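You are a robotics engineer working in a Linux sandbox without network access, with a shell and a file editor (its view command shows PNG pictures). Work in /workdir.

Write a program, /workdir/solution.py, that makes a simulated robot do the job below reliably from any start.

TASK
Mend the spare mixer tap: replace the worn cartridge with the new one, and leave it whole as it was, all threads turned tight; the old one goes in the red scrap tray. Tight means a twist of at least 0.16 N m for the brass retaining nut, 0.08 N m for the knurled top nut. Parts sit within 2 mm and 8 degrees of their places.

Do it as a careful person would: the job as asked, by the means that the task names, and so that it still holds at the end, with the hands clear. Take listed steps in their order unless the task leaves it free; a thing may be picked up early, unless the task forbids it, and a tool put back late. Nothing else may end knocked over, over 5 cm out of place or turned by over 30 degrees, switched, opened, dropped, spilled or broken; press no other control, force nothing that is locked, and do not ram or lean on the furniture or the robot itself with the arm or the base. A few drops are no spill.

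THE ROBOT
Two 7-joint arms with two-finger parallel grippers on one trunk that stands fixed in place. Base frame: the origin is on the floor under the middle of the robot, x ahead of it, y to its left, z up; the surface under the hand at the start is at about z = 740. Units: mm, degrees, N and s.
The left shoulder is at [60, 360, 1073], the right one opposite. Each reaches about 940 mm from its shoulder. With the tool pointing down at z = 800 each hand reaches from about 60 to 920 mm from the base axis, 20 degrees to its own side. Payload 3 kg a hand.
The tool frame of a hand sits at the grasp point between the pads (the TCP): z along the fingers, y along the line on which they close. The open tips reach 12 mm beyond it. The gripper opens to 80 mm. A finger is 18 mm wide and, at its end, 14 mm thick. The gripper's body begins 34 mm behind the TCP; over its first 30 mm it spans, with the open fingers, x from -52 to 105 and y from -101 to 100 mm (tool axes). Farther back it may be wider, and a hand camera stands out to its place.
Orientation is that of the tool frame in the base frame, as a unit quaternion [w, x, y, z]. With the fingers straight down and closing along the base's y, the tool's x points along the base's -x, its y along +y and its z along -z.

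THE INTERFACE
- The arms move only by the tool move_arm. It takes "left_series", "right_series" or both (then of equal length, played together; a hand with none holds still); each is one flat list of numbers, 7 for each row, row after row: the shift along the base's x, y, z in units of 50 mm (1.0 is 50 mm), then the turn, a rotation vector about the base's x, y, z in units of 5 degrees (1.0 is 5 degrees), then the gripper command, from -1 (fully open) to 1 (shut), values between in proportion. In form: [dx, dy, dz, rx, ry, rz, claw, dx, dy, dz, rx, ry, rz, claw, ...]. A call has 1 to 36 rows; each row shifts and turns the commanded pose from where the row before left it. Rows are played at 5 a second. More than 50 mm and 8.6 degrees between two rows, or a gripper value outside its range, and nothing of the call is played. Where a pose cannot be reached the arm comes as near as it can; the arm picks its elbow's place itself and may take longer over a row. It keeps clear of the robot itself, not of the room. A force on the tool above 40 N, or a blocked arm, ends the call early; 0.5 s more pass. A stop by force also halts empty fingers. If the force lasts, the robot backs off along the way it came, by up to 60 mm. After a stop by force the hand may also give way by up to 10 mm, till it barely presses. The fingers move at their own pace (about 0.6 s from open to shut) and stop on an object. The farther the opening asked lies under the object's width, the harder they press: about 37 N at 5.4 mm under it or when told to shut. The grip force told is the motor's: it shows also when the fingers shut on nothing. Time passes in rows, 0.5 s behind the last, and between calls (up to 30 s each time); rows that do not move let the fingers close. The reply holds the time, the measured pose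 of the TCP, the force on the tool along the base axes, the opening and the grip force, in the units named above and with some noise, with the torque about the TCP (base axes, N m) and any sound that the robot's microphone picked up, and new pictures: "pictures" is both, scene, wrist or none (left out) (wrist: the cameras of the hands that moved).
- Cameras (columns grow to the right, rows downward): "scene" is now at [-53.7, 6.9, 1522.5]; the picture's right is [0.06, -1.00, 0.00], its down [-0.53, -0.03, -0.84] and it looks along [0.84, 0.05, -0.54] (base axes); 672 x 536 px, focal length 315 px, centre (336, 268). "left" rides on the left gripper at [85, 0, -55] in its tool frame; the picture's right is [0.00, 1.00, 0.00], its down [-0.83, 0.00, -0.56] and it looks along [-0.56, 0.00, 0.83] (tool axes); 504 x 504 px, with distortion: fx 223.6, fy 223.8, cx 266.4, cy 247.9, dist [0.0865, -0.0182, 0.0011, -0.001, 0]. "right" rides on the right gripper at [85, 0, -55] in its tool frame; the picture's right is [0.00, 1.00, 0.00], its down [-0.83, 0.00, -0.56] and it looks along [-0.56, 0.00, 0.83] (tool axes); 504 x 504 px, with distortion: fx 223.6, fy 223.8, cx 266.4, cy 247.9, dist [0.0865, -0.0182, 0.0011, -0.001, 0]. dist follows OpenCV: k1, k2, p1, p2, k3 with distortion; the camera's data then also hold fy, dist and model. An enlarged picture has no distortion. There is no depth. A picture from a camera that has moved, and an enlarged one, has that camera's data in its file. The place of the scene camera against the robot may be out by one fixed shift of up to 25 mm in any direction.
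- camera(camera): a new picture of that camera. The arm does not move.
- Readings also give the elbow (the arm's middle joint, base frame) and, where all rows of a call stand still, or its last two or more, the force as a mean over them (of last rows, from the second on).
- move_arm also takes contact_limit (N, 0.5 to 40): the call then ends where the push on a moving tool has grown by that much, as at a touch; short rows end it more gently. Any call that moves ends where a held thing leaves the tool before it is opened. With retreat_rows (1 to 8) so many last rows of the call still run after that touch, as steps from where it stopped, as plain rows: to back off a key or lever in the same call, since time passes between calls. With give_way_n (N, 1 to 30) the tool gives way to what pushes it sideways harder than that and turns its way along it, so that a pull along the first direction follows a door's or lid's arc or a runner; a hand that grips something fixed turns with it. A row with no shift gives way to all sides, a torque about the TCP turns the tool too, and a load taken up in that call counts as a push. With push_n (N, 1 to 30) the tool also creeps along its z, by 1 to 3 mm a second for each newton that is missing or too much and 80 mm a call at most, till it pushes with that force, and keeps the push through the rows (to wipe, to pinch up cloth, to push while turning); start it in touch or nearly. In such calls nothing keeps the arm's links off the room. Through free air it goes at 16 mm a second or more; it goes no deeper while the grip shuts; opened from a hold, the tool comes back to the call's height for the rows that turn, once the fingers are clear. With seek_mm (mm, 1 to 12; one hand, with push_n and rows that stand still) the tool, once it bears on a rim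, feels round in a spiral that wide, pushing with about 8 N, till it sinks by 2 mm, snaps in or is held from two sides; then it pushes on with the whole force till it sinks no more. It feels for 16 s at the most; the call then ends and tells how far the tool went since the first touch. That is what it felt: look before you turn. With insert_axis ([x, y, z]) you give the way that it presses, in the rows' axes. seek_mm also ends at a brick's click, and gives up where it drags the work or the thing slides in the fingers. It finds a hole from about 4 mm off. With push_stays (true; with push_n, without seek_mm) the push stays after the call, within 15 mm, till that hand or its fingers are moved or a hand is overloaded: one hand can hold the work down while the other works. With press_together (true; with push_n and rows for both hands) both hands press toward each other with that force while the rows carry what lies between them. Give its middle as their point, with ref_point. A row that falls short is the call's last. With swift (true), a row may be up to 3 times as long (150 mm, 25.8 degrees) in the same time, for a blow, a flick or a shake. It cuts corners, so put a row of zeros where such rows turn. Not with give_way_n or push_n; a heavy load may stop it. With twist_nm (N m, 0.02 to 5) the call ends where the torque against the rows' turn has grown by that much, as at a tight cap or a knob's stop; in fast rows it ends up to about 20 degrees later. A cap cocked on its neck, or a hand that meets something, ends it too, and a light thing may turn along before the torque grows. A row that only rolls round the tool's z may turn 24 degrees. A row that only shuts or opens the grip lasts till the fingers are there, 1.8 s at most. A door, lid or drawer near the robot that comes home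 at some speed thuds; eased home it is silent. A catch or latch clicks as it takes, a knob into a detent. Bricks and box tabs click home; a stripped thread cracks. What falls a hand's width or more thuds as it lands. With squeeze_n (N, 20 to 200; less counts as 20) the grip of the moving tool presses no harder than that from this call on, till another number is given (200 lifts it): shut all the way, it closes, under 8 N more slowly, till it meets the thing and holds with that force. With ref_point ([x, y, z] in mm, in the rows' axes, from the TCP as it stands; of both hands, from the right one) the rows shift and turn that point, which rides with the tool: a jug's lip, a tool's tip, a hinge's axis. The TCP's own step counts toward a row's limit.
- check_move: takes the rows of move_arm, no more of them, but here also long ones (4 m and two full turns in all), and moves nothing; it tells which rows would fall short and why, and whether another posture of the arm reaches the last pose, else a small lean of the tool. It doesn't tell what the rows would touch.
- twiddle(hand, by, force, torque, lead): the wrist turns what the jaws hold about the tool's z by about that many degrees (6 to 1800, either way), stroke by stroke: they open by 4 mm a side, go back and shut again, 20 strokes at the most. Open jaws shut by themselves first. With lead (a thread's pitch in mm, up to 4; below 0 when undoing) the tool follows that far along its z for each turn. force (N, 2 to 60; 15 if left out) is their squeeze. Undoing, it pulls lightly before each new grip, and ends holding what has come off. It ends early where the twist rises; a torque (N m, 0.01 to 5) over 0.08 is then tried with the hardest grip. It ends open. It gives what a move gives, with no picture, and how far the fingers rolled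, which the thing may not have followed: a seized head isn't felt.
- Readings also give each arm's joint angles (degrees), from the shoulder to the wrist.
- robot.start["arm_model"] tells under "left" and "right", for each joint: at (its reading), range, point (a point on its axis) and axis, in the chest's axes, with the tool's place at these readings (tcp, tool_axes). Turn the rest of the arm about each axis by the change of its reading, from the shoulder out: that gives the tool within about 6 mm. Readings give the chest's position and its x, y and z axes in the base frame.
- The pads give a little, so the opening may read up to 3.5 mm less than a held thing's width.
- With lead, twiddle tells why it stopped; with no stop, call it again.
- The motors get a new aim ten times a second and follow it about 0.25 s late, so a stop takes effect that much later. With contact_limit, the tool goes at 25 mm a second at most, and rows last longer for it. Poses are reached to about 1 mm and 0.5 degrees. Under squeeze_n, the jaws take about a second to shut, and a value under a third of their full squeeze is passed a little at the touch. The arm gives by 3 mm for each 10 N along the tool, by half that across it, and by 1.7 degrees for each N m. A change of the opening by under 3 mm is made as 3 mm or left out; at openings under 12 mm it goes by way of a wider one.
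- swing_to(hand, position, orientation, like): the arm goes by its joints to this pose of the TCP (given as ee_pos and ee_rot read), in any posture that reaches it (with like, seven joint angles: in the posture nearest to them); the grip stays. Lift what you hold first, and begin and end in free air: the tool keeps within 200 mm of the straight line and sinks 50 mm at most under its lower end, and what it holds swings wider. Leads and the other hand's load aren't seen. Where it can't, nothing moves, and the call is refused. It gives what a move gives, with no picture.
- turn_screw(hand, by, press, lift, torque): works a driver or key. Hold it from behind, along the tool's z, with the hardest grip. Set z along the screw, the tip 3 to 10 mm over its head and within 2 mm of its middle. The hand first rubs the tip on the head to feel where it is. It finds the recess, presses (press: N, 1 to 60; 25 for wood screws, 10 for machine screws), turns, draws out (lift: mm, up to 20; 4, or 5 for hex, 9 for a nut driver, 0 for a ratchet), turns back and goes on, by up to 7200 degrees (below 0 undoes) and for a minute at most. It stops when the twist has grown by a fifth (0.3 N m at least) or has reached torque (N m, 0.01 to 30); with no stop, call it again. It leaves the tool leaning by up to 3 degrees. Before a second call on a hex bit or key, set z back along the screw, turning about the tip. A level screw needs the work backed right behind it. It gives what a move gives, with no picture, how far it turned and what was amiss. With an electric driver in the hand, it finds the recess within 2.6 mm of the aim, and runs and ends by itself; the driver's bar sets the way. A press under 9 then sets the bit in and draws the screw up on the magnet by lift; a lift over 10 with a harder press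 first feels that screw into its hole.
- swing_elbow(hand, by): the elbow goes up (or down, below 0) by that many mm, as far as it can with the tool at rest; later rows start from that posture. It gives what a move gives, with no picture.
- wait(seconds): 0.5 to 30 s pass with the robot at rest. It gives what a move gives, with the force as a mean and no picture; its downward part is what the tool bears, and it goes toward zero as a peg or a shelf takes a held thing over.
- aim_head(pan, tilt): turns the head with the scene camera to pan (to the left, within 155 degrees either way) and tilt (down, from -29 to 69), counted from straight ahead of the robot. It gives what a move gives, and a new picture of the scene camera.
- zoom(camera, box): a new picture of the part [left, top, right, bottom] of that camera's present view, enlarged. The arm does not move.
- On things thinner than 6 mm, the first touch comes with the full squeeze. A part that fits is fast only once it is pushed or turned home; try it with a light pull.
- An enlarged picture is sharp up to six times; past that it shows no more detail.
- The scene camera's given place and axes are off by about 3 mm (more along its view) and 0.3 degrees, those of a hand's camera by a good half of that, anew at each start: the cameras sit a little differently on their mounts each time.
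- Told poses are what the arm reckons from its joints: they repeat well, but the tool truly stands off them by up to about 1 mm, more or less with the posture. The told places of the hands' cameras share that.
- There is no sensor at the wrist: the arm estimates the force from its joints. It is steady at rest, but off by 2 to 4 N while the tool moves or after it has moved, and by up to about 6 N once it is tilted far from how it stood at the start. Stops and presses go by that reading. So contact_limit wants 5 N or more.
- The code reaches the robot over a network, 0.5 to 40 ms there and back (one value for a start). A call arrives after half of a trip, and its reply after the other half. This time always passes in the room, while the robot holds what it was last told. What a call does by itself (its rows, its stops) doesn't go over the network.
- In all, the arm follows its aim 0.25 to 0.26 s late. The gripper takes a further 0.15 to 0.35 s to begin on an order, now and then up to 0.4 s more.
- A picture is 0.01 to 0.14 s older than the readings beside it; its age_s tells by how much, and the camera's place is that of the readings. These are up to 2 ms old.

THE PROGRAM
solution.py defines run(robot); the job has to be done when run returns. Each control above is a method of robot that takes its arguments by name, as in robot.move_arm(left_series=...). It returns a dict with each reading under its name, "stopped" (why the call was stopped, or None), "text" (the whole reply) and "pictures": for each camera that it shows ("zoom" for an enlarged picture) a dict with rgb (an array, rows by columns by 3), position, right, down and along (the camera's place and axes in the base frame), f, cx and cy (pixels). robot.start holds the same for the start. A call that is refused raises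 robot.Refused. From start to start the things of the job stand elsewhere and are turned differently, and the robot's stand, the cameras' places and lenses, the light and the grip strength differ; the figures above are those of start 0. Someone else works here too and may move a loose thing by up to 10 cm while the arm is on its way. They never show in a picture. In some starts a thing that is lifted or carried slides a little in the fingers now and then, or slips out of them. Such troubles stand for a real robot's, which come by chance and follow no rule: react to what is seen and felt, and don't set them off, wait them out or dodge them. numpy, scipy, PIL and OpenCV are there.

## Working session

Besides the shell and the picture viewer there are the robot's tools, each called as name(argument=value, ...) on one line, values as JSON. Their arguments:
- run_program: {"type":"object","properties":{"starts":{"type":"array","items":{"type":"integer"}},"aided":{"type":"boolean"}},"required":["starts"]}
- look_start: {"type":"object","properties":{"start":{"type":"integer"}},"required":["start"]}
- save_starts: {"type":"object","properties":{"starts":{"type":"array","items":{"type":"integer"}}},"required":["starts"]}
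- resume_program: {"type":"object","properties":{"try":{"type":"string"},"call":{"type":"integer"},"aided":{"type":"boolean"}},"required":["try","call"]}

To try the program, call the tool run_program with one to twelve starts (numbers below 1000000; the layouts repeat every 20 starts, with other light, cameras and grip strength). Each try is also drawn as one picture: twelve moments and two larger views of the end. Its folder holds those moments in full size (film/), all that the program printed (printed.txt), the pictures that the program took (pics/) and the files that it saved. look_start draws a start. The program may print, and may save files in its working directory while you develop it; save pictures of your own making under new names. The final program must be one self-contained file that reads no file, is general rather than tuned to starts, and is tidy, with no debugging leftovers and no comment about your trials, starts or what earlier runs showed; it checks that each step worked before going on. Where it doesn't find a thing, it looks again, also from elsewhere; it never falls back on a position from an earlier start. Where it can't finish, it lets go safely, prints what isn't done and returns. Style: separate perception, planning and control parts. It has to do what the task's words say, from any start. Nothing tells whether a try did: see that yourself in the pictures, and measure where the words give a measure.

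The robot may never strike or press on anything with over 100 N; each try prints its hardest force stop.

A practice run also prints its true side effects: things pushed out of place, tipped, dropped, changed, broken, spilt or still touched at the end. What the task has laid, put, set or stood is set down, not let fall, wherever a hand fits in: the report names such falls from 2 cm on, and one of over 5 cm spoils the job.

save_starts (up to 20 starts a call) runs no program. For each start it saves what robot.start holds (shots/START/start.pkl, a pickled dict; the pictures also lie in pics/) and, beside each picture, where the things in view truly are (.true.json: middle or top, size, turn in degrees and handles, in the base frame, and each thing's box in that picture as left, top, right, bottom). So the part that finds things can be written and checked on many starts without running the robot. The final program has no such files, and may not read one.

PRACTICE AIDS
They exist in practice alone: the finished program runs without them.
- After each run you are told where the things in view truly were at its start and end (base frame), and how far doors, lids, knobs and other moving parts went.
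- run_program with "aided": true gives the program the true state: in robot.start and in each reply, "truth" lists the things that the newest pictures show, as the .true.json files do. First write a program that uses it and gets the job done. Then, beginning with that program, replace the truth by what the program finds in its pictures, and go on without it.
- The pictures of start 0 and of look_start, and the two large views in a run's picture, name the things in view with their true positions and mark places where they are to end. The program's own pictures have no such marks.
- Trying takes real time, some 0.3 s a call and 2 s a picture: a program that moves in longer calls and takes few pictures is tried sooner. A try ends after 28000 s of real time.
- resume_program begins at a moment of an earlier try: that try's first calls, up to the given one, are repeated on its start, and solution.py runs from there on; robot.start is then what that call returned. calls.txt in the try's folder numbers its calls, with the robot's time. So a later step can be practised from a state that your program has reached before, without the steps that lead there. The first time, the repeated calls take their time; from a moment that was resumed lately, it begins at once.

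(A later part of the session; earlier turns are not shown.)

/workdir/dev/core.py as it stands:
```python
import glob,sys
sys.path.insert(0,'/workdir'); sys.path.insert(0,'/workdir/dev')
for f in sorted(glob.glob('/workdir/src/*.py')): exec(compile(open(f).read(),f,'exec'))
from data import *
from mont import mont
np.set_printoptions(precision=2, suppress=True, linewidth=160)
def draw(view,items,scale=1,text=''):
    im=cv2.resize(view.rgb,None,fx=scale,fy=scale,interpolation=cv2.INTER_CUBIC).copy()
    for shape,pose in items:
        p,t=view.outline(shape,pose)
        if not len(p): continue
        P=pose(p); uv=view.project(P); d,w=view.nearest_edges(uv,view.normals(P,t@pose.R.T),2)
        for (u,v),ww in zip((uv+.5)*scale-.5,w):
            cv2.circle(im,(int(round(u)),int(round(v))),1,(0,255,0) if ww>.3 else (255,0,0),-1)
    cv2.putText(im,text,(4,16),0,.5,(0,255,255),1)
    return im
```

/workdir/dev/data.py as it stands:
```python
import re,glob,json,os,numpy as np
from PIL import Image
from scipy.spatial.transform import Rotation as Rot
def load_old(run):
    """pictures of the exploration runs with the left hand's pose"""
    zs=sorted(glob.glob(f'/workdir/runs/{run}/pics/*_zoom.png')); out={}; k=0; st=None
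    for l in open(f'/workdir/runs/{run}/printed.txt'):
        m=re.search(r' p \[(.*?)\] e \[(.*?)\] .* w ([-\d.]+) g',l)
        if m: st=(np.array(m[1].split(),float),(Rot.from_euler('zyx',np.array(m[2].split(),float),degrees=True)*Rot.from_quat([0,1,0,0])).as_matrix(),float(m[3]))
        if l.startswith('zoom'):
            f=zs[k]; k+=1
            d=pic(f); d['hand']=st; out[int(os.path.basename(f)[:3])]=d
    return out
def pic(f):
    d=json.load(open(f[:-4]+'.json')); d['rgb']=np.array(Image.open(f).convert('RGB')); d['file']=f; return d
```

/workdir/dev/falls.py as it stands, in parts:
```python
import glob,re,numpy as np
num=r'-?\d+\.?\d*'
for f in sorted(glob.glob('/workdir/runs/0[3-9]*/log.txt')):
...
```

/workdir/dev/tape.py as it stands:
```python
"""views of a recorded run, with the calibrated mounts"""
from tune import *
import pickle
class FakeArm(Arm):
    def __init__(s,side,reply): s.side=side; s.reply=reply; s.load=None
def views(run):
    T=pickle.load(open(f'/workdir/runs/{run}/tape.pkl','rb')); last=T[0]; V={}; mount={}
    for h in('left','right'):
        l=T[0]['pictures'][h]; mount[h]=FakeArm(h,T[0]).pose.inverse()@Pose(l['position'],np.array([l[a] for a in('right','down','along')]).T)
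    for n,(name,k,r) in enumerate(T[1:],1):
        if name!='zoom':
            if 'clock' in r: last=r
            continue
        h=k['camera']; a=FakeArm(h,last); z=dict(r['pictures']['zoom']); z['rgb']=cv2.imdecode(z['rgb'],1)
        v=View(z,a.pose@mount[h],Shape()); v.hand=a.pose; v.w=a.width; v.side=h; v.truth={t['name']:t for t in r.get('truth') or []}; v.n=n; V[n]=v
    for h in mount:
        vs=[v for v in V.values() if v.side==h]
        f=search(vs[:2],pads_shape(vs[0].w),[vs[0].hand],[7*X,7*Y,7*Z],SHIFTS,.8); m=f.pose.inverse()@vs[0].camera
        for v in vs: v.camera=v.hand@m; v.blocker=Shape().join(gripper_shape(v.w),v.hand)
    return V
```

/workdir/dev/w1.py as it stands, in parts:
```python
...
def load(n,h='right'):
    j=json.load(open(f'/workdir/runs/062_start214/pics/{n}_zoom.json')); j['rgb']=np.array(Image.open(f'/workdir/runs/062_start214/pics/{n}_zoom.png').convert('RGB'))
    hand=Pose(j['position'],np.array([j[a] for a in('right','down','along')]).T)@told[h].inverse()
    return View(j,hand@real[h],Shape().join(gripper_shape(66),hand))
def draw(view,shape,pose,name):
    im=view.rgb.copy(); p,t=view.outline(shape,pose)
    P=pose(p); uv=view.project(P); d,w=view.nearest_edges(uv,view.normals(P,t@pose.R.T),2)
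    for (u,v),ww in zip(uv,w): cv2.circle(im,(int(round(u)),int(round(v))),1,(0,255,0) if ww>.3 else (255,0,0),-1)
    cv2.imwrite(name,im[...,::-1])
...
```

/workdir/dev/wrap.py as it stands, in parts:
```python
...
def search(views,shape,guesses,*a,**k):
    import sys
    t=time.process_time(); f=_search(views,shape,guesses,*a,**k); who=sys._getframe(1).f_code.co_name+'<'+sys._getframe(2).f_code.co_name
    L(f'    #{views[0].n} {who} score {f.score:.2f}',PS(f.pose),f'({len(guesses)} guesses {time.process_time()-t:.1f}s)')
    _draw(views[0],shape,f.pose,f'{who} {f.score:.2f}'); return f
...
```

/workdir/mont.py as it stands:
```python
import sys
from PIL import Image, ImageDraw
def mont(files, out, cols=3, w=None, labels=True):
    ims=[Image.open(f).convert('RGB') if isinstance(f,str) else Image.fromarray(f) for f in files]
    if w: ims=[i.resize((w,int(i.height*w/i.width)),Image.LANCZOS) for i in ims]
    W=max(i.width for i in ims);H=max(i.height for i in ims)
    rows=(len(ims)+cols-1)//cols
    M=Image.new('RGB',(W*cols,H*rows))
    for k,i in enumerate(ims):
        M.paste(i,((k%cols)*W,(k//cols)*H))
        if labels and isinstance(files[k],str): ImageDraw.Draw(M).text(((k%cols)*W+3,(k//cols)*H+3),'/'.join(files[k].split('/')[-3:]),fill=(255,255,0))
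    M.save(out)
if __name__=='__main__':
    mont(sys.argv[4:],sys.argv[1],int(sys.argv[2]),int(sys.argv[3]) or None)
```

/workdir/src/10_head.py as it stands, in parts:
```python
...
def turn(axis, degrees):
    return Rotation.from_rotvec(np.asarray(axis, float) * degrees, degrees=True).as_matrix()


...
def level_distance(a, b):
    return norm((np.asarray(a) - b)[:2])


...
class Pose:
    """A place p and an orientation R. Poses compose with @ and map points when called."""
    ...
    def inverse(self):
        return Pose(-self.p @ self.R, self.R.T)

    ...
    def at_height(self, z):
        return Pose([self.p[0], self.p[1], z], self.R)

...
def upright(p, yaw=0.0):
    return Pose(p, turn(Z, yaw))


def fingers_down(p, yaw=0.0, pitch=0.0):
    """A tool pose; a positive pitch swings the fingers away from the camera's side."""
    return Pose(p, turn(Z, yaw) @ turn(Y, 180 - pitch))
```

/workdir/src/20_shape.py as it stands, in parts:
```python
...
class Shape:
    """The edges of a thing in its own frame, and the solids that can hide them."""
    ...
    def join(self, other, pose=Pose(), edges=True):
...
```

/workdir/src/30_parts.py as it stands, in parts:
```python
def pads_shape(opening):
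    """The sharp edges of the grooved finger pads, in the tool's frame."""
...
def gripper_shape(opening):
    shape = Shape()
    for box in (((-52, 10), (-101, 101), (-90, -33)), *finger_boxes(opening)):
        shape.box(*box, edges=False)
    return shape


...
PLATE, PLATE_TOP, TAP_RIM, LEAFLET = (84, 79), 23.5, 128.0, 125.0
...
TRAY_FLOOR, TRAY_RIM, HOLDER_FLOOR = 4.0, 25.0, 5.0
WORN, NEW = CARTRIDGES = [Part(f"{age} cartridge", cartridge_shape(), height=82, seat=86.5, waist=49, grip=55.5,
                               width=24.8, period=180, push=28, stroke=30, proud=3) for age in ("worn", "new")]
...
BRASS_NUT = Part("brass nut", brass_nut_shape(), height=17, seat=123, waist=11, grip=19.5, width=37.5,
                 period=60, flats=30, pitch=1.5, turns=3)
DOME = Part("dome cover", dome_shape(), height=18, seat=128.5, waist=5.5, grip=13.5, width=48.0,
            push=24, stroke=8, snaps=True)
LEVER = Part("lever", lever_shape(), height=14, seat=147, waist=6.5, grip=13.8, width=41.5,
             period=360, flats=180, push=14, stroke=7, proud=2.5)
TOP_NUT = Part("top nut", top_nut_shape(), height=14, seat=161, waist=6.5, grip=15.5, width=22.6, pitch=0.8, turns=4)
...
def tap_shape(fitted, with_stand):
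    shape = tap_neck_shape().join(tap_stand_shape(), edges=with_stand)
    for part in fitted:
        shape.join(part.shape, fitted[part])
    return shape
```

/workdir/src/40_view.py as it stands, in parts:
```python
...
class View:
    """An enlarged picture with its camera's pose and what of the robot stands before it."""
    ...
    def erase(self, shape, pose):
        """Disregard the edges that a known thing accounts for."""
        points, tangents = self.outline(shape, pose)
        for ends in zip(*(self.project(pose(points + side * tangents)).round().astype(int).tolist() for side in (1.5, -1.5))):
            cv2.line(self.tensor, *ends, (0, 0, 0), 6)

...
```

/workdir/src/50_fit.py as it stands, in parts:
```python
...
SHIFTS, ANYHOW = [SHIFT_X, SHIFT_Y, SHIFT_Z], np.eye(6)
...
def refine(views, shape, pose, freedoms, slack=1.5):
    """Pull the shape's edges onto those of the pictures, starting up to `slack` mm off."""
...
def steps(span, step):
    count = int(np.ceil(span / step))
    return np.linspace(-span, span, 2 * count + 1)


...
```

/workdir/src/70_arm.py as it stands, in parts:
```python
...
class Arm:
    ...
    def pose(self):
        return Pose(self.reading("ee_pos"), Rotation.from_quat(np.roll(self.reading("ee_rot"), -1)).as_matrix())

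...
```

```bash
cd /workdir && grep -n '#' runs/068_start341/log.txt | tail -22 | cut -c1-200; ls runs/068_start341/*.jpg | tail -12; tail -32 runs/068_start341/log.txt | grep -v '#' | cut -c1-200 | head -5; grep -n -B8 -A3 'slipped' runs/068_start341/log.txt | cut -c1-250
```

```text
9:    #10 sweep<<genexpr> score 0.18 [795.12  24.71 731.89] yaw -8.2 tilt 0.0 (44 guesses 1.4s)
10:    #11 sweep<spot_spare score 0.67 [702.31 432.36 737.13] yaw -1.4 tilt 0.0 (7 guesses 0.1s)
11:    #12 sweep<spot_tray score 0.85 [ 748.82 -114.7   732.13] yaw -80.8 tilt 0.0 (47 guesses 0.4s)
27:    #29 measure_stand<find_tap score 0.75 [732.91 178.09 731.44] yaw 6.6 tilt 0.0 (1 guesses 0.2s)
28:    #30 measure_neck<inspect score 0.76 [733.34 178.06 731.04] yaw 6.7 tilt 0.0 (1 guesses 0.2s)
29:    #30 fit_part<<genexpr> score 0.77 [733.55 178.07 891.87] yaw 6.6 tilt 0.0 (1 guesses 0.1s)
50:    #50 held_pose<check_load score 0.80 [524.77 276.28 757.66] yaw 6.8 tilt 0.2 (1 guesses 0.1s)
60:    #58 measure_stand<find_tap score 0.68 [732.88 178.18 730.61] yaw 6.7 tilt 0.0 (1 guesses 0.2s)
61:    #59 measure_neck<inspect score 0.63 [733.2  178.16 731.83] yaw 6.7 tilt 0.0 (1 guesses 0.1s)
62:    #59 fit_part<<genexpr> score 0.60 [733.17 178.22 879.28] yaw 6.8 tilt 0.0 (1 guesses 0.1s)
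63:    #59 fit_part<<genexpr> score 0.58 [733.04 178.19 879.24] yaw 6.8 tilt 0.0 (21 guesses 0.2s)
64:    #59 turned_to_handle<fit_part score 0.88 [733.77 178.25 878.7 ] yaw 7.2 tilt 4.1 (1 guesses 0.1s)
65:    #59 fit_part<<genexpr> score 0.71 [733.14 178.2  879.09] yaw 6.3 tilt 2.0 (1 guesses 0.1s)
66:    #59 turned_to_handle<fit_part score 0.87 [733.74 178.24 878.73] yaw 6.3 tilt 4.0 (1 guesses 0.1s)
67:    #59 fit_part<<genexpr> score 0.88 [734.19 178.31 878.39] yaw 6.7 tilt 5.0 (1 guesses 0.1s)
68:    #59 turned_to_handle<fit_part score 0.87 [733.76 178.25 878.71] yaw 7.2 tilt 4.1 (1 guesses 0.1s)
97:    #86 attempt<<genexpr> score 0.34 [582.37  87.06 733.54] yaw -156.2 tilt 3.2 (60 guesses 2.3s)
98:    #86 attempt<<genexpr> score 0.49 [581.96  87.79 750.52] yaw 23.9 tilt 8.7 (60 guesses 1.9s)
99:    #86 attempt<fit_stray score 0.39 [581.87  90.69 741.46] yaw -153.1 tilt 27.5 (8736 guesses 252.2s)
105:    #92 attempt<<genexpr> score 0.22 [640.13 832.59 727.63] yaw 6.2 tilt 7.0 (60 guesses 2.0s)
106:    #92 attempt<<genexpr> score 0.17 [639.14 834.55 756.35] yaw -174.4 tilt 2.9 (60 guesses 1.7s)
107:    #92 attempt<fit_stray score 0.28 [619.4  801.79 726.5 ] yaw -65.8 tilt 73.9 (8736 guesses 227.6s)
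runs/068_start341/o059_014.jpg
runs/068_start341/o059_015.jpg
runs/068_start341/o059_016.jpg
runs/068_start341/o059_017.jpg
runs/068_start341/o059_018.jpg
runs/068_start341/o059_019.jpg
runs/068_start341/o086_020.jpg
runs/068_start341/o086_021.jpg
runs/068_start341/o086_022.jpg
runs/068_start341/o092_023.jpg
runs/068_start341/o092_024.jpg
runs/068_start341/o092_025.jpg
  67 move l n1  t 126.7 [549.1  35.2 891.7] yaw 6.4 tilt 0.3 q7 42.4 F [0.7, -1.0, -0.8] Tz 0.14 w 0.0 g 25.2 
! set_down left  the lever slipped out of the fingers
> free_hands 
  68 move l n1  t 127.8 [549.1  35.2 891.7] yaw 6.4 tilt 0.3 q7 42.4 F [0.2, -1.3, -0.6] Tz 0.14 w 16.1 g 0.1 
  69 move r n1  t 129.7 [ 419.5 -418.8 1090.2] yaw -0.0 tilt 0.1 q7 -0.7 F [2.0, 0.0, 0.3] Tz 0.01 w 80.1 g 0.1 
70-  60 move l n2  t 110.5 [731.7 177.6 913.3] yaw 6.4 tilt 5.0 q7 23.8 F [-0.5, -1.7, 0.2] Tz 0.22 w 61.6 g 0.0 
71-  61 wait l n0  t 111.5 [731.5 177.7 912.8] yaw 6.4 tilt 4.9 q7 23.8 F [-0.4, -1.8, 0.3] Tz 0.23 w 61.6 g 0.0 
72-  62 move l n6 {'contact_limit': 10} t 113.2 [733.2 178.2 892.2] yaw 6.4 tilt 4.9 q7 23.8 F [-0.6, -0.8, 0.5] Tz 0.31 w 61.6 g 0.1 
73-  63 move l n1 {'squeeze_n': 200} t 114.9 [733.3 178.3 892.3] yaw 6.8 tilt 4.9 q7 24.2 F [-0.6, -1.1, 0.5] Tz 0.18 w 41.4 g 31.4 
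74-  64 move l n19 {'contact_limit': 21} t 119.2 [732.9 178.7 935.4] yaw 6.8 tilt 4.9 q7 24.0 F [-0.1, -1.7, -1.8] Tz 0.15 w 41.4 g 31.9 
75-> set_down left 
76-  66 move l n14  t 126.0 [549.   35.3 891.6] yaw 6.4 tilt 0.3 q7 42.4 F [0.5, -1.1, -0.2] Tz 0.06 w 8.8 g 0.0 ['heard: thud', 'stopped in row 10 (left hand): the held thing left the tool; the commanded pose is now the measured one']
77-  67 move l n1  t 126.7 [549.1  35.2 891.7] yaw 6.4 tilt 0.3 q7 42.4 F [0.7, -1.0, -0.8] Tz 0.14 w 0.0 g 25.2 
78:! set_down left  the lever slipped out of the fingers
79-> free_hands 
80-  68 move l n1  t 127.8 [549.1  35.2 891.7] yaw 6.4 tilt 0.3 q7 42.4 F [0.2, -1.3, -0.6] Tz 0.14 w 16.1 g 0.1 
81-  69 move r n1  t 129.7 [ 419.5 -418.8 1090.2] yaw -0.0 tilt 0.1 q7 -0.7 F [2.0, 0.0, 0.3] Tz 0.01 w 80.1 g 0.1 
```

```bash
cd /workdir && ls runs/068_start341/pics | tail -20; python3 mont.py tmp/m.png 3 500 runs/068_start341/o086_020.jpg runs/068_start341/o086_021.jpg runs/068_start341/o086_022.jpg $(ls runs/068_start341/pics/*zoom*.png | tail -4 | head -3); cat dev/w1.py
```

```text
073_zoom.json
073_zoom.png
074_zoom.json
074_zoom.png
091_zoom.json
091_zoom.png
094_zoom.json
094_zoom.png
099_zoom.json
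099_zoom.png
102_zoom.json
102_zoom.png
107_zoom.json
107_zoom.png
110_zoom.json
110_zoom.png
114_zoom.json
114_zoom.png
117_zoom.json
117_zoom.png
import sys; sys.path.insert(0,'/workdir'); sys.path.insert(0,'/workdir/dev')
from tape import *
import json,time
from PIL import Image
T=pickle.load(open('/workdir/runs/063_start214/tape.pkl','rb'))
V=views('063_start214')
told={}; real={}
for h in('left','right'):
    l=T[0]['pictures'][h]; told[h]=FakeArm(h,T[0]).pose.inverse()@Pose(l['position'],np.array([l[a] for a in('right','down','along')]).T)
    v=[v for v in V.values() if v.side==h][0]; real[h]=v.hand.inverse()@v.camera
def load(n,h='right'):
    j=json.load(open(f'/workdir/runs/062_start214/pics/{n}_zoom.json')); j['rgb']=np.array(Image.open(f'/workdir/runs/062_start214/pics/{n}_zoom.png').convert('RGB'))
    hand=Pose(j['position'],np.array([j[a] for a in('right','down','along')]).T)@told[h].inverse()
    return View(j,hand@real[h],Shape().join(gripper_shape(66),hand))
def draw(view,shape,pose,name):
    im=view.rgb.copy(); p,t=view.outline(shape,pose)
    P=pose(p); uv=view.project(P); d,w=view.nearest_edges(uv,view.normals(P,t@pose.R.T),2)
    for (u,v),ww in zip(uv,w): cv2.circle(im,(int(round(u)),int(round(v))),1,(0,255,0) if ww>.3 else (255,0,0),-1)
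    cv2.imwrite(name,im[...,::-1])
if __name__=='__main__':
    vs=[load(180),load(183)]
    place=vs[0].on_level(vs[0].middle,733+15); print(place)
    t=time.process_time(); f=fit_stray(vs,WORN,place,[735.]); print(f.score,f.count,f.pose.p,f.pose.tilt,time.process_time()-t)
    for i,v in enumerate(vs): draw(v,WORN.shape,f.pose,f'/workdir/tmp/w{i}.png')
    v=load(248); g=fit_part(v,WORN,f.pose,span=9); print(g.score,g.pose.p,g.pose.tilt); draw(v,WORN.shape,g.pose,'/workdir/tmp/w2.png')
```

View /workdir/tmp/m.png

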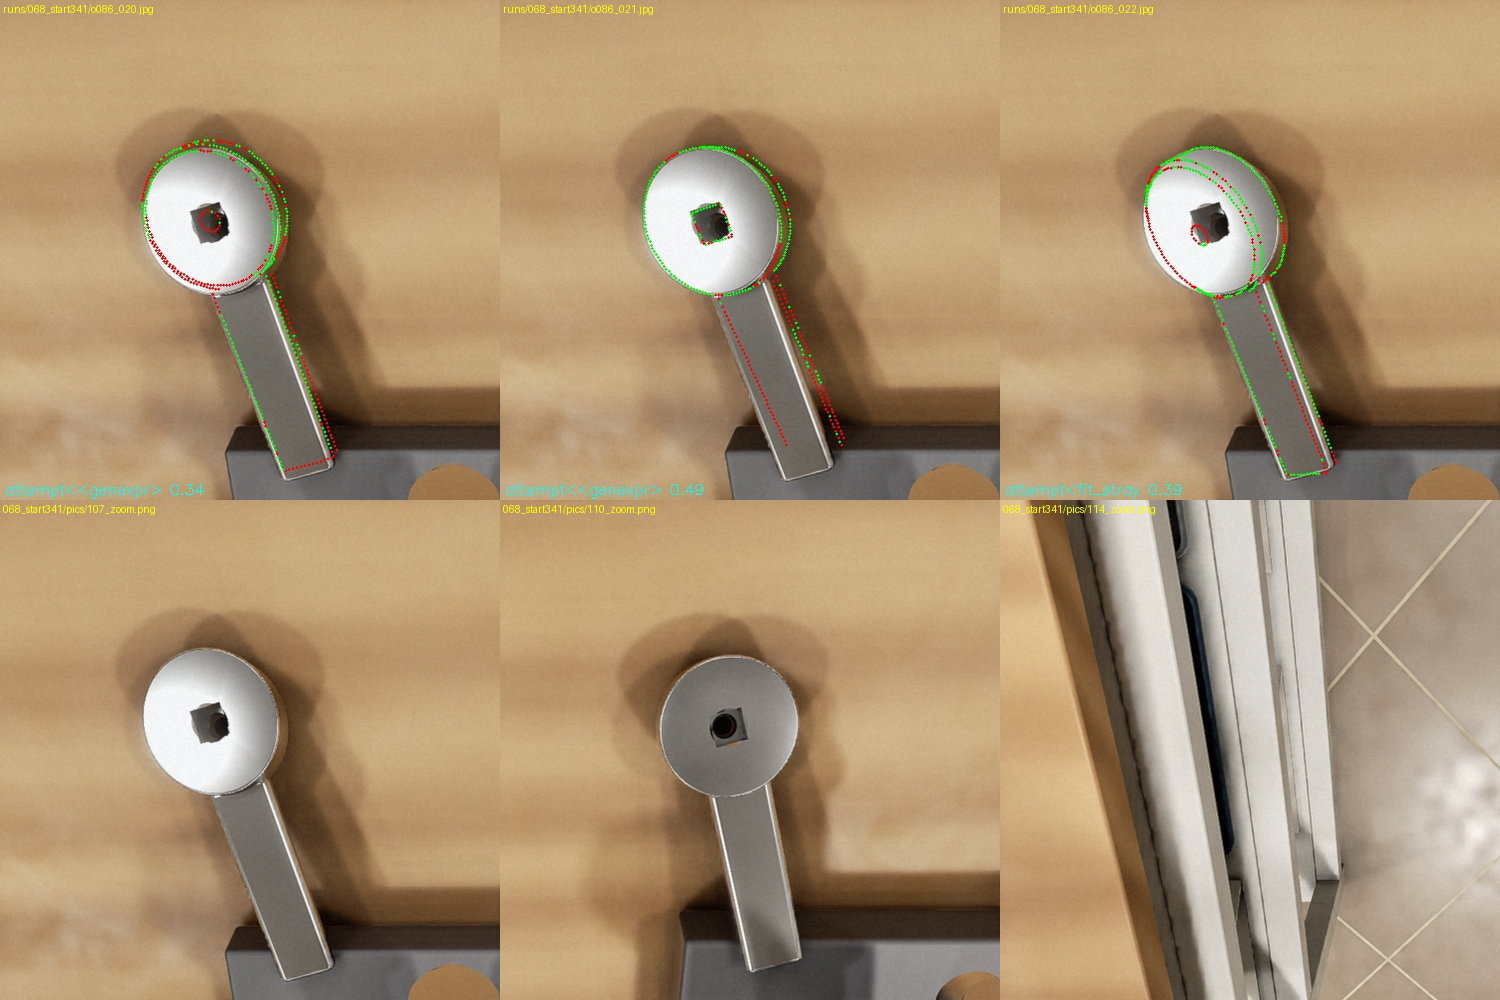

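```bash
cd /workdir && cat dev/tape.py; for d in runs/*/; do if grep -q '= examined' $d/log.txt 2>/dev/null; then echo "$d $(ls $d/tape.pkl 2>/dev/null | wc -l) $(grep -c '= examined' $d/log.txt) $(grep '^> hunt' $d/log.txt | sort | uniq -c | tr -s ' ' | tr '\n' ';')"; fi; done; ls dev
```

```text
"""views of a recorded run, with the calibrated mounts"""
from tune import *
import pickle
class FakeArm(Arm):
    def __init__(s,side,reply): s.side=side; s.reply=reply; s.load=None
def views(run):
    T=pickle.load(open(f'/workdir/runs/{run}/tape.pkl','rb')); last=T[0]; V={}; mount={}
    for h in('left','right'):
        l=T[0]['pictures'][h]; mount[h]=FakeArm(h,T[0]).pose.inverse()@Pose(l['position'],np.array([l[a] for a in('right','down','along')]).T)
    for n,(name,k,r) in enumerate(T[1:],1):
        if name!='zoom':
            if 'clock' in r: last=r
            continue
        h=k['camera']; a=FakeArm(h,last); z=dict(r['pictures']['zoom']); z['rgb']=cv2.imdecode(z['rgb'],1)
        v=View(z,a.pose@mount[h],Shape()); v.hand=a.pose; v.w=a.width; v.side=h; v.truth={t['name']:t for t in r.get('truth') or []}; v.n=n; V[n]=v
    for h in mount:
        vs=[v for v in V.values() if v.side==h]
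        f=search(vs[:2],pads_shape(vs[0].w),[vs[0].hand],[7*X,7*Y,7*Z],SHIFTS,.8); m=f.pose.inverse()@vs[0].camera
        for v in vs: v.camera=v.hand@m; v.blocker=Shape().join(gripper_shape(v.w),v.hand)
    return V
runs/031_start0/ 1 2  2 > hunt lever;
runs/031_start2/ 1 2  2 > hunt lever;
runs/032_start26/ 1 8  1 > hunt worn cartridge;
runs/032_start40/ 1 5  1 > hunt new cartridge;
runs/032_start9/ 1 1  1 > hunt lever;
runs/036_start41/ 1 4  1 > hunt lever; 2 > hunt top nut; 1 > hunt worn cartridge;
runs/036_start43/ 1 11  2 > hunt brass nut; 5 > hunt dome cover;
runs/036_start44/ 1 9  1 > hunt dome cover; 1 > hunt worn cartridge;
runs/036_start45/ 1 4  2 > hunt brass nut; 1 > hunt lever; 1 > hunt top nut;
runs/036_start46/ 1 8  1 > hunt worn cartridge;
runs/036_start47/ 1 1  1 > hunt dome cover;
runs/036_start48/ 1 37  1 > hunt brass nut; 1 > hunt dome cover; 1 > hunt lever; 4 > hunt new cartridge;
runs/036_start49/ 1 10  1 > hunt dome cover; 1 > hunt top nut; 1 > hunt worn cartridge;
runs/036_start60/ 1 5  1 > hunt lever; 2 > hunt new cartridge; 1 > hunt top nut; 1 > hunt worn cartridge;
runs/036_start62/ 1 10  1 > hunt brass nut; 1 > hunt dome cover; 1 > hunt lever; 1 > hunt worn cartridge;
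runs/049_start20/ 1 1  1 > hunt lever;
runs/049_start6/ 1 1  1 > hunt dome cover;
runs/050_start0/ 1 1  1 > hunt brass nut;
runs/050_start81/ 1 1  1 > hunt brass nut;
runs/051_start89/ 1 1  1 > hunt lever;
runs/052_start100/ 1 104  1 > hunt brass nut; 1 > hunt dome cover; 1 > hunt lever; 13 > hunt new cartridge;
runs/052_start101/ 1 109  13 > hunt worn cartridge;
runs/052_start102/ 1 5  1 > hunt brass nut; 2 > hunt dome cover; 1 > hunt lever; 1 > hunt worn cartridge;
runs/052_start103/ 1 117  13 > hunt worn cartridge;
runs/052_start104/ 1 10  1 > hunt dome cover; 1 > hunt worn cartridge;
runs/052_start105/ 1 76  11 > hunt new cartridge; 1 > hunt worn cartridge;
runs/052_start106/ 1 9  1 > hunt dome cover; 4 > hunt top nut;
runs/052_start107/ 1 37  1 > hunt brass nut; 5 > hunt dome cover; 1 > hunt lever;
runs/052_start108/ 1 4  1 > hunt brass nut; 2 > hunt dome cover; 1 > hunt top nut;
runs/052_start109/ 1 5  3 > hunt dome cover; 2 > hunt top nut;
runs/056_start34/ 1 1  1 > hunt dome cover;
runs/056_start54/ 1 2  2 > hunt dome cover;
runs/060_start30/ 1 4  4 > hunt lever;
runs/060_start35/ 1 9  1 > hunt worn cartridge;
runs/060_start40/ 1 9  1 > hunt lever;
runs/060_start94/ 1 9  1 > hunt lever;
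runs/061_start0/ 1 10  6 > hunt new cartridge;
runs/061_start1/ 1 5  1 > hunt new cartridge;
runs/061_start2/ 1 13  6 > hunt new cartridge;
runs/061_start3/ 1 5  1 > hunt new cartridge;
runs/061_start4/ 1 8  3 > hunt new cartridge;
runs/061_start6/ 1 6  2 > hunt new cartridge;
runs/061_start7/ 1 5  1 > hunt new cartridge;
runs/061_start9/ 1 7  3 > hunt new cartridge;
runs/064_start311/ 1 1  1 > hunt brass nut;
runs/064_start315/ 1 1  1 > hunt brass nut;
runs/064_start319/ 1 1  1 > hunt lever;
runs/065_start324/ 1 1  1 > hunt brass nut;
runs/065_start330/ 1 1  1 > hunt lever;
runs/065_start332/ 1 109  13 > hunt lever;
runs/067_start19/ 1 1  1 > hunt lever;
runs/068_start340/ 0 1  1 > hunt brass nut;
runs/068_start341/ 0 2  1 > hunt lever;
runs/068_start343/ 0 1  1 > hunt brass nut;
a1.py
core.py
data.py
drops.py
e1.py
e2.py
ed.py
edge.py
falls.py
flip.py
h2.py
handle.py
heights.py
levercases.py
levertest.py
lib0.py
m1.py
m2.py
m3.py
m4.py
m5.py
m6.py
m7.py
m8.py
mock.py
n1.py
n2.py
n3.py
newdrops.py
pads.py
pull.py
rel.py
right.py
sets.py
setup1.py
stats.py
t1.py
t9.py
tape.py
tune.py
turns.py
u1.py
u2.py
u3.py
u4.py
v1.py
w1.py
w2.py
wrap.py
wristz.py
x.py
x1.py
```

```bash
cd /workdir && cat dev/tune.py | head -30; grep -h -B1 '= examined' runs/036_start45/log.txt runs/060_start30/log.txt runs/031_start0/log.txt | cut -c1-200; sed -n 1,12p runs/068_start341/log.txt | cut -c1-200; ls runs/068_start341/pics | head -12
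```

```text
from core import *
import core, builtins
from scipy.optimize import least_squares
class Tape:
    mode=None; log=[]; i=0
def taped(fn):
    def g(*a,**k):
        if Tape.mode=='play':
            Tape.i+=1; return Tape.log[Tape.i-1]
        r=fn(*a,**k)
        if Tape.mode=='rec': Tape.log.append(r)
        return r
    return g
core.round=taped(builtins.round); Shape.hides=taped(Shape.hides); View.shows=taped(View.shows)
def tune(scene,P,sig,windows=(12,8,5,3,3),show=True):
    """scene(P) -> list of (view, shape, pose); P dict of params; sig: prior sd per param (default 3)"""
    names=list(P); x0=np.array([P[n] for n in names],float); x=x0.copy()
    sd=np.array([sig.get(n,3.) for n in names])
    def proj(x):
        out=[]
        for v,s,pose in scene(dict(zip(names,x))):
            p,t=v.outline(s,pose); W=pose(p); out.append((v,v.project(W),W,t@pose.R.T))
        return out
    for w in windows:
        Tape.mode='rec'; Tape.log=[]; base=proj(x); Tape.mode=None
        N=[v.normals(W,T) for v,uv,W,T in base]
        DW=[v.nearest_edges(uv,n,w) if len(uv) else (np.zeros(0),np.zeros(0)) for (v,uv,W,T),n in zip(base,N)]
        d=np.concatenate([a for a,b in DW]); wt=np.concatenate([b for a,b in DW]); N=np.vstack(N); uv0=np.vstack([b[1] for b in base])
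        J=[]
        for k in range(len(x)):
    #70 attempt<<genexpr> score 0.72 [619.07 240.07 754.67] yaw -0.5 tilt 0.5 (1 guesses 0.1s)
   = examined [618.07 236.63 756.86] 0.83 [619.12 240.12 742.26] yaw -0.7 tilt 0.0 0
--
    #109 attempt<<genexpr> score 0.40 [695.49  27.65 761.42] yaw -48.4 tilt 3.8 (60 guesses 1.6s)
   = examined [700.16  24.95 756.81] 0.71 [698.23  28.2  742.46] yaw 125.3 tilt 0.0 0
--
    #349 attempt<<genexpr> score 0.43 [584.54  31.07 760.59] yaw 0.4 tilt 0.0 (5 guesses 0.3s)
   = examined [583.14  33.42 757.21] 0.88 [584.48  31.07 743.12] yaw 60.9 tilt 0.0 0
--
    #385 attempt<<genexpr> score 0.42 [585.61  31.07 761.35] yaw 1.0 tilt 0.4 (5 guesses 0.3s)
   = examined [585.26  32.71 757.21] 0.87 [585.47  31.14 743.92] yaw 1.0 tilt 0.0 0
--
    #316 attempt<<genexpr> score 0.41 [595.45 -21.38 754.04] yaw -174.5 tilt 8.4 (60 guesses 1.4s)
   = examined [568.42 -20.78 754.25] 0.67 [594.82 -21.07 739.51] yaw 6.5 tilt 0.0 0
--
    #350 attempt<<genexpr> score 0.47 [628.32  -7.89 755.96] yaw 25.2 tilt 3.4 (60 guesses 1.3s)
   = examined [630.89  -2.15 754.25] 0.65 [628.63  -7.98 755.28] yaw 26.3 tilt 4.2 176
--
    #385 attempt<fit_stray score 0.64 [629.67  90.48 754.55] yaw 2.6 tilt 4.0 (8736 guesses 199.5s)
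   = examined [633.2   93.34 754.25] 0.58 [629.66  90.48 754.52] yaw 2.8 tilt 4.2 176
--
    #430 attempt<fit_stray score 0.45 [603.89 -24.2  742.88] yaw -118.9 tilt 5.3 (8736 guesses 186.6s)
   = examined [603.23 -17.31 754.25] 0.57 [602.78 -25.01 755.76] yaw 55.7 tilt 4.4 176
--
    #85 attempt<<genexpr> score 0.60 [679.7   56.72 754.62] yaw 60.4 tilt 4.2 (60 guesses 1.5s)
   = examined [676.64  64.32 753.93] 0.69 [679.98  56.71 754.13] yaw 60.6 tilt 3.8 176
--
    #369 attempt<<genexpr> score 0.35 [ 456.16 -187.16  757.73] yaw 5.7 tilt 3.3 (60 guesses 1.3s)
   = examined [ 462.22 -181.45  753.69] 0.62 [ 458.25 -186.56  739.13] yaw -178.2 tilt 0.0 0
> survey 
  1 move l n5  t 1.6 [ 660.6  250.1 1119.8] yaw 0.0 tilt 10.0 q7 12.5 F [-0.8, -1.6, -0.1] Tz 0.09 w 80.1 g 0.1 
  2 wait l n0  t 2.5 [ 660.4  250.1 1120. ] yaw 0.0 tilt 10.2 q7 12.5 F [-0.5, -0.9, -0.8] Tz 0.06 w 80.1 g 0.0 
    #3 calibrate<survey score 0.93 [ 659.32  251.82 1121.55] yaw 0.0 tilt 10.2 (1 guesses 0.2s)
  6 move r n7  t 5.5 [ 658.9 -249.5 1120.3] yaw 0.1 tilt 10.0 q7 11.6 F [3.9, -0.5, -0.2] Tz -0.05 w 80.1 g 0.0 
  7 wait r n0  t 6.5 [ 658.8 -249.5 1120.2] yaw -0.0 tilt 10.0 q7 11.6 F [3.8, -0.4, 0.0] Tz -0.04 w 80.1 g 0.0 
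    #8 calibrate<survey score 0.94 [ 658.3  -249.04 1120.13] yaw -0.0 tilt 10.0 (1 guesses 0.2s)
    #5 sweep<<genexpr> score 0.65 [732.74 179.31 732.13] yaw 6.7 tilt 0.0 (44 guesses 1.6s)
    #10 sweep<<genexpr> score 0.18 [795.12  24.71 731.89] yaw -8.2 tilt 0.0 (44 guesses 1.4s)
    #11 sweep<spot_spare score 0.67 [702.31 432.36 737.13] yaw -1.4 tilt 0.0 (7 guesses 0.1s)
    #12 sweep<spot_tray score 0.85 [ 748.82 -114.7   732.13] yaw -80.8 tilt 0.0 (47 guesses 0.4s)
> note_table 
000_left.json
000_left.png
000_right.json
000_right.png
000_scene.json
000_scene.png
003_zoom.json
003_zoom.png
004_zoom.json
004_zoom.png
005_zoom.json
005_zoom.png
```

```bash
cd /workdir && cat dev/core.py && cat > dev/strays.py <<'E'
"""recorded close looks at lost parts"""
import sys; sys.path.insert(0,'/workdir/dev')
from tape import *
import re,glob,os,json
from PIL import Image
def nums(s): return [float(x) for x in re.findall(r'-?\d+\.?\d*',s)]
def pack(v): return dict(pic=dict(f=v.f,cx=v.centre[0]+.5,cy=v.centre[1]+.5,rgb=cv2.imencode('.png',v.rgb)[1]),cam=(v.camera.p,v.camera.R),hand=(v.hand.p,v.hand.R),w=v.w)
def views341():
    d='/workdir/runs/068_start341/pics/'
    def J(n):
        j=json.load(open(d+n+'.json')); j['rgb']=np.array(Image.open(d+n+'.png').convert('RGB')); return j,Pose(j['position'],np.array([j[a] for a in('right','down','along')]).T)
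    j3,c3=J('003_zoom'); j4,_=J('004_zoom'); hand=fingers_down([660.4,250.1,1120.],0,10.2); told=hand.inverse()@c3
    f=search([View(j3,c3,Shape()),View(j4,c3,Shape())],pads_shape(80.1),[hand],[7*X,7*Y,7*Z],SHIFTS,.8); print(f.score); m=f.pose.inverse()@c3
    V={}
    for n,name in((86,'107'),(89,'110'),(92,'114'),(95,'117')):
        j,c=J(name+'_zoom'); h=c@told.inverse(); V[n]=View(j,h@m,Shape()); V[n].hand=h; V[n].w=66
    return V
out=[]
for d in sorted(glob.glob('/workdir/runs/*/')):
    run=d.split('/')[-2]
    if not os.path.exists(d+'log.txt') or not(os.path.exists(d+'tape.pkl') or run=='068_start341'): continue
    lines=open(d+'log.txt').read().split('\n')
    if not any('= examined' in l for l in lines): continue
    V=None; tap=None; part=None; n=None; seen=[]; false=0
    for l in lines:
        if l.startswith('> hunt'): part=l[7:].strip()
        if '= seat' in l: a=nums(l.split('tap')[1]); tap=(a[:3],a[3])
        if l.startswith('    #'): n=int(l.split()[0][1:])
        if '= examined' in l:
            a=nums(l); place=np.array(a[:3])
            if any(p==part and level_distance(q,place)<25 and abs(s-a[3])<.08 for p,q,s in seen): continue
            if a[3]<.4:
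                false+=1
                if false>2: continue
            seen.append((part,place,a[3]))
            V=V or (views341() if run=='068_start341' else views(run)); ks=sorted(V); k=ks.index(n)
            if k+1>=len(ks): continue
            out.append(dict(run=run,n=n,part=part,place=place,tap=tap,old=a[3:],views=[pack(V[ks[k]]),pack(V[ks[k+1]])]))
    print(run,len(out),flush=True)
pickle.dump(out,open('/workdir/tmp/strays.pkl','wb'))
E
time python3 dev/strays.py | tail -5
```

```text
import glob,sys
sys.path.insert(0,'/workdir'); sys.path.insert(0,'/workdir/dev')
for f in sorted(glob.glob('/workdir/src/*.py')): exec(compile(open(f).read(),f,'exec'))
from data import *
from mont import mont
np.set_printoptions(precision=2, suppress=True, linewidth=160)
def draw(view,items,scale=1,text=''):
    im=cv2.resize(view.rgb,None,fx=scale,fy=scale,interpolation=cv2.INTER_CUBIC).copy()
    for shape,pose in items:
        p,t=view.outline(shape,pose)
        if not len(p): continue
        P=pose(p); uv=view.project(P); d,w=view.nearest_edges(uv,view.normals(P,t@pose.R.T),2)
        for (u,v),ww in zip((uv+.5)*scale-.5,w):
            cv2.circle(im,(int(round(u)),int(round(v))),1,(0,255,0) if ww>.3 else (255,0,0),-1)
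    cv2.putText(im,text,(4,16),0,.5,(0,255,255),1)
    return im
065_start330 176
065_start332 179
067_start19 180
0.9167611002922058
068_start341 182
real	0m55.881s
user	1m2.436s
sys	0m1.936s
```

```bash
cd /workdir && cat > dev/s1.py <<'E'
import sys; sys.path.insert(0,'/workdir/dev')
from core import *
import pickle,time
D=pickle.load(open('/workdir/tmp/strays.pkl','rb'))
P={p.name:p for p in(WORN,NEW,BRASS_NUT,DOME,LEVER,TOP_NUT)}
def case(c):
    tap=upright(*c['tap']); vs=[]
    for v in c['views']:
        w=View(dict(v['pic'],rgb=cv2.imdecode(v['pic']['rgb'],1)),Pose(*v['cam']),Shape().join(gripper_shape(v['w']),Pose(*v['hand'])))
        if level_distance(tap.p,c['place'])<190: w.erase(tap_shape({},True),tap); w.blocker.join(tap_shape({},True),tap,edges=False)
        vs.append(w)
    levels=np.add(tap.p[2],[TRAY_FLOOR/2,PLATE_TOP][:2 if level_distance(c['place'],tap.p)<140 else 1])
    return vs,P[c['part']],c['place'],levels
if __name__=='__main__':
    for i,c in enumerate(D):
        if c['part']=='lever': print(i,c['run'],c['n'],c['place'],c['old'])
    print(Counter(c['part'] for c in D))
E
python3 dev/s1.py
```

```text
0 031_start0 85 [676.64  64.32 753.93] [0.69, 679.98, 56.71, 754.13, 60.6, 3.8, 176.0]
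1 031_start0 369 [ 462.22 -181.45  753.69] [0.62, 458.25, -186.56, 739.13, -178.2, 0.0, 0.0]
2 031_start2 87 [616.79   4.42 763.36] [0.65, 622.58, 4.55, 749.63, 77.6, 0.0, 0.0]
9 032_start9 92 [573.43 212.08 749.11] [0.65, 569.65, 192.77, 734.0, -116.9, 0.0, 0.0]
12 036_start41 146 [567.2  245.61 754.21] [0.69, 595.06, 256.25, 739.65, 13.9, 0.0, 0.0]
26 036_start45 109 [700.16  24.95 756.81] [0.71, 698.23, 28.2, 742.46, 125.3, 0.0, 0.0]
33 036_start48 95 [446.02   4.8  763.88] [0.58, 463.67, 2.26, 748.32, -0.2, 0.0, 0.0]
34 036_start48 101 [946.15 813.64 763.88] [0.26, 935.87, 783.91, 789.15, 26.3, 43.9, 136.0]
35 036_start48 108 [895.22 -64.5  763.88] [0.3, 856.88, -60.47, 769.36, 84.5, 87.0, 87.0]
36 036_start48 122 [492.6  -39.8  783.88] [0.52, 463.41, 2.84, 748.29, 133.2, 0.0, 0.0]
51 036_start60 106 [650.12  86.56 762.51] [0.63, 658.2, 87.89, 763.7, -151.0, 9.2, 171.0]
55 036_start62 87 [720.58   5.94 754.07] [0.65, 746.37, 24.59, 740.14, 52.6, 0.0, 0.0]
61 049_start20 87 [656.39 177.58 755.49] [0.67, 660.07, 173.62, 741.29, -76.7, 0.0, 0.0]
65 051_start89 98 [489.02 170.14 754.64] [0.64, 516.18, 169.28, 740.78, 4.9, 0.0, 0.0]
66 052_start100 87 [739.06 303.73 753.37] [0.66, 735.26, 304.5, 741.55, -161.2, 0.0, 0.0]
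79 052_start102 85 [588.3   21.4  753.31] [0.65, 607.5, 12.98, 738.45, -12.9, 0.0, 0.0]
103 052_start107 86 [513.28 -26.32 755.95] [0.61, 527.62, -32.62, 755.42, 174.4, 5.8, 174.0]
122 060_start30 316 [568.42 -20.78 754.25] [0.67, 594.82, -21.07, 739.51, 6.5, 0.0, 0.0]
123 060_start30 350 [630.89  -2.15 754.25] [0.65, 628.63, -7.98, 755.28, 26.3, 4.2, 176.0]
124 060_start30 385 [633.2   93.34 754.25] [0.58, 629.66, 90.48, 754.52, 2.8, 4.2, 176.0]
125 060_start30 430 [603.23 -17.31 754.25] [0.57, 602.78, -25.01, 755.76, 55.7, 4.4, 176.0]
129 060_start40 85 [649.09 -45.45 745.48] [0.47, 642.67, -47.38, 731.34, 159.6, 0.0, 0.0]
130 060_start40 91 [1500.77   -7.03  745.48] [0.0, 1443.06, 32.16, 735.55, 61.0, 86.9, 93.0]
131 060_start40 97 [1480.74 -262.61  745.48] [0.3, 1515.44, -220.93, 759.68, -134.0, 42.9, 137.0]
132 060_start94 86 [ 555.33 -130.21  744.74] [0.53, 551.26, -133.02, 748.93, -3.9, 2.6, 177.0]
133 060_start94 92 [1047.92 -504.25  744.74] [0.0, 1033.43, -524.9, 740.26, 85.4, 40.5, 139.0]
134 060_start94 98 [ 623.17 -687.57  744.74] [0.0, 634.81, -676.1, 740.62, -94.9, 74.8, 75.0]
173 064_start319 298 [639.14  -1.38 749.21] [0.72, 651.34, 6.42, 735.21, 59.5, 0.0, 0.0]
175 065_start330 85 [647.83 -23.86 763.46] [0.58, 640.99, -29.55, 748.87, 174.2, 0.0, 0.0]
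176 065_start332 296 [645.62  34.6  749.43] [0.62, 648.6, 28.25, 750.92, 23.1, 2.7, 177.0]
177 065_start332 348 [260.21   0.08 749.43] [0.0, 227.12, 18.85, 725.32, 44.4, 78.0, 78.0]
178 065_start332 355 [670.37 -78.89 749.43] [0.0, 682.89, -58.63, 722.03, -137.9, 75.1, 75.0]
179 067_start19 193 [543.71  17.38 762.38] [0.63, 569.34, 14.32, 748.35, 8.5, 0.0, 0.0]
180 068_start341 86 [588.16  97.19 746.28] [0.53, 581.33, 87.54, 751.17, 23.2, 15.0, 165.0]
181 068_start341 92 [619.59 825.83 746.28] [0.0, 640.26, 832.65, 727.66, 6.2, 7.0, 7.0]
Counter({'new cartridge': 53, 'lever': 35, 'worn cartridge': 35, 'dome cover': 31, 'brass nut': 15, 'top nut': 13})
```

```bash
cd /workdir && cat > dev/s2.py <<'E'
from s1 import *
def propped(views,part,place,levels,step=3,hs=8,ps=10):
    def resting(R, level):
        return Pose(place - R @ part.centroid, R).at_height(level - (part.shape.points @ R[2]).min())
    Rs=[turn(Z,h)@turn(Y,p+f) for h in range(0,360,hs) for p in steps(30,ps) for f in(0,180)]
    fit=search(views,part.shape,[resting(R,l) for R in Rs for l in levels],[30*X,30*Y,3*Z],ANYHOW,step,keep=6)
    return refine(views,part.shape,fit.pose,ANYHOW,2.5)
ims=[]
for i in map(int,sys.argv[1:]):
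    c=D[i]; a=case(c); t=time.process_time(); f=propped(*a,step=4)
    print(i,c['old'],'| %.2f'%f.score,f.pose.p,round(f.pose.yaw),round(f.pose.tilt),'%.1fs'%(time.process_time()-t),flush=True)
    for k,v in enumerate(a[0][:1]): cv2.imwrite(f'/workdir/tmp/s{i}_{k}.png',draw(v,[(LEVER.shape,f.pose)],text=str(i))[...,::-1])
E
cd dev && python3 s2.py 180 51 103 124 125 129 132 175 36 34 181 177; cd ..; python3 mont.py tmp/m.png 4 400 tmp/s{180,51,103,124,125,129,132,175}_0.png
```

```text
180 [0.53, 581.33, 87.54, 751.17, 23.2, 15.0, 165.0] | 0.60 [581.73  87.67 750.82] 23 163 6.6s
51 [0.63, 658.2, 87.89, 763.7, -151.0, 9.2, 171.0] | 0.64 [658.01  87.93 762.99] -151 175 6.7s
103 [0.61, 527.62, -32.62, 755.42, 174.4, 5.8, 174.0] | 0.61 [527.65 -32.62 755.33] 174 174 6.2s
124 [0.58, 629.66, 90.48, 754.52, 2.8, 4.2, 176.0] | 0.68 [629.56  90.44 754.82] 1 175 6.4s
125 [0.57, 602.78, -25.01, 755.76, 55.7, 4.4, 176.0] | 0.53 [603.61 -23.84 743.29] -120 6 5.4s
129 [0.47, 642.67, -47.38, 731.34, 159.6, 0.0, 0.0] | 0.47 [643.04 -47.61 731.16] 160 1 5.7s
132 [0.53, 551.26, -133.02, 748.93, -3.9, 2.6, 177.0] | 0.59 [ 551.26 -133.18  749.15] -4 177 5.7s
175 [0.58, 640.99, -29.55, 748.87, 174.2, 0.0, 0.0] | 0.58 [641.29 -29.85 748.9 ] 175 2 6.3s
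36 [0.52, 463.41, 2.84, 748.29, 133.2, 0.0, 0.0] | 0.51 [463.35   2.66 748.36] 97 2 6.2s
34 [0.26, 935.87, 783.91, 789.15, 26.3, 43.9, 136.0] | 0.18 [963.83 833.37 773.68] -16 31 5.7s
181 [0.0, 640.26, 832.65, 727.66, 6.2, 7.0, 7.0] | 0.20 [613.73 799.78 737.31] -173 15 6.4s
177 [0.0, 227.12, 18.85, 725.32, 44.4, 78.0, 78.0] | 0.20 [249.82  30.58 736.87] -90 160 5.7s
```

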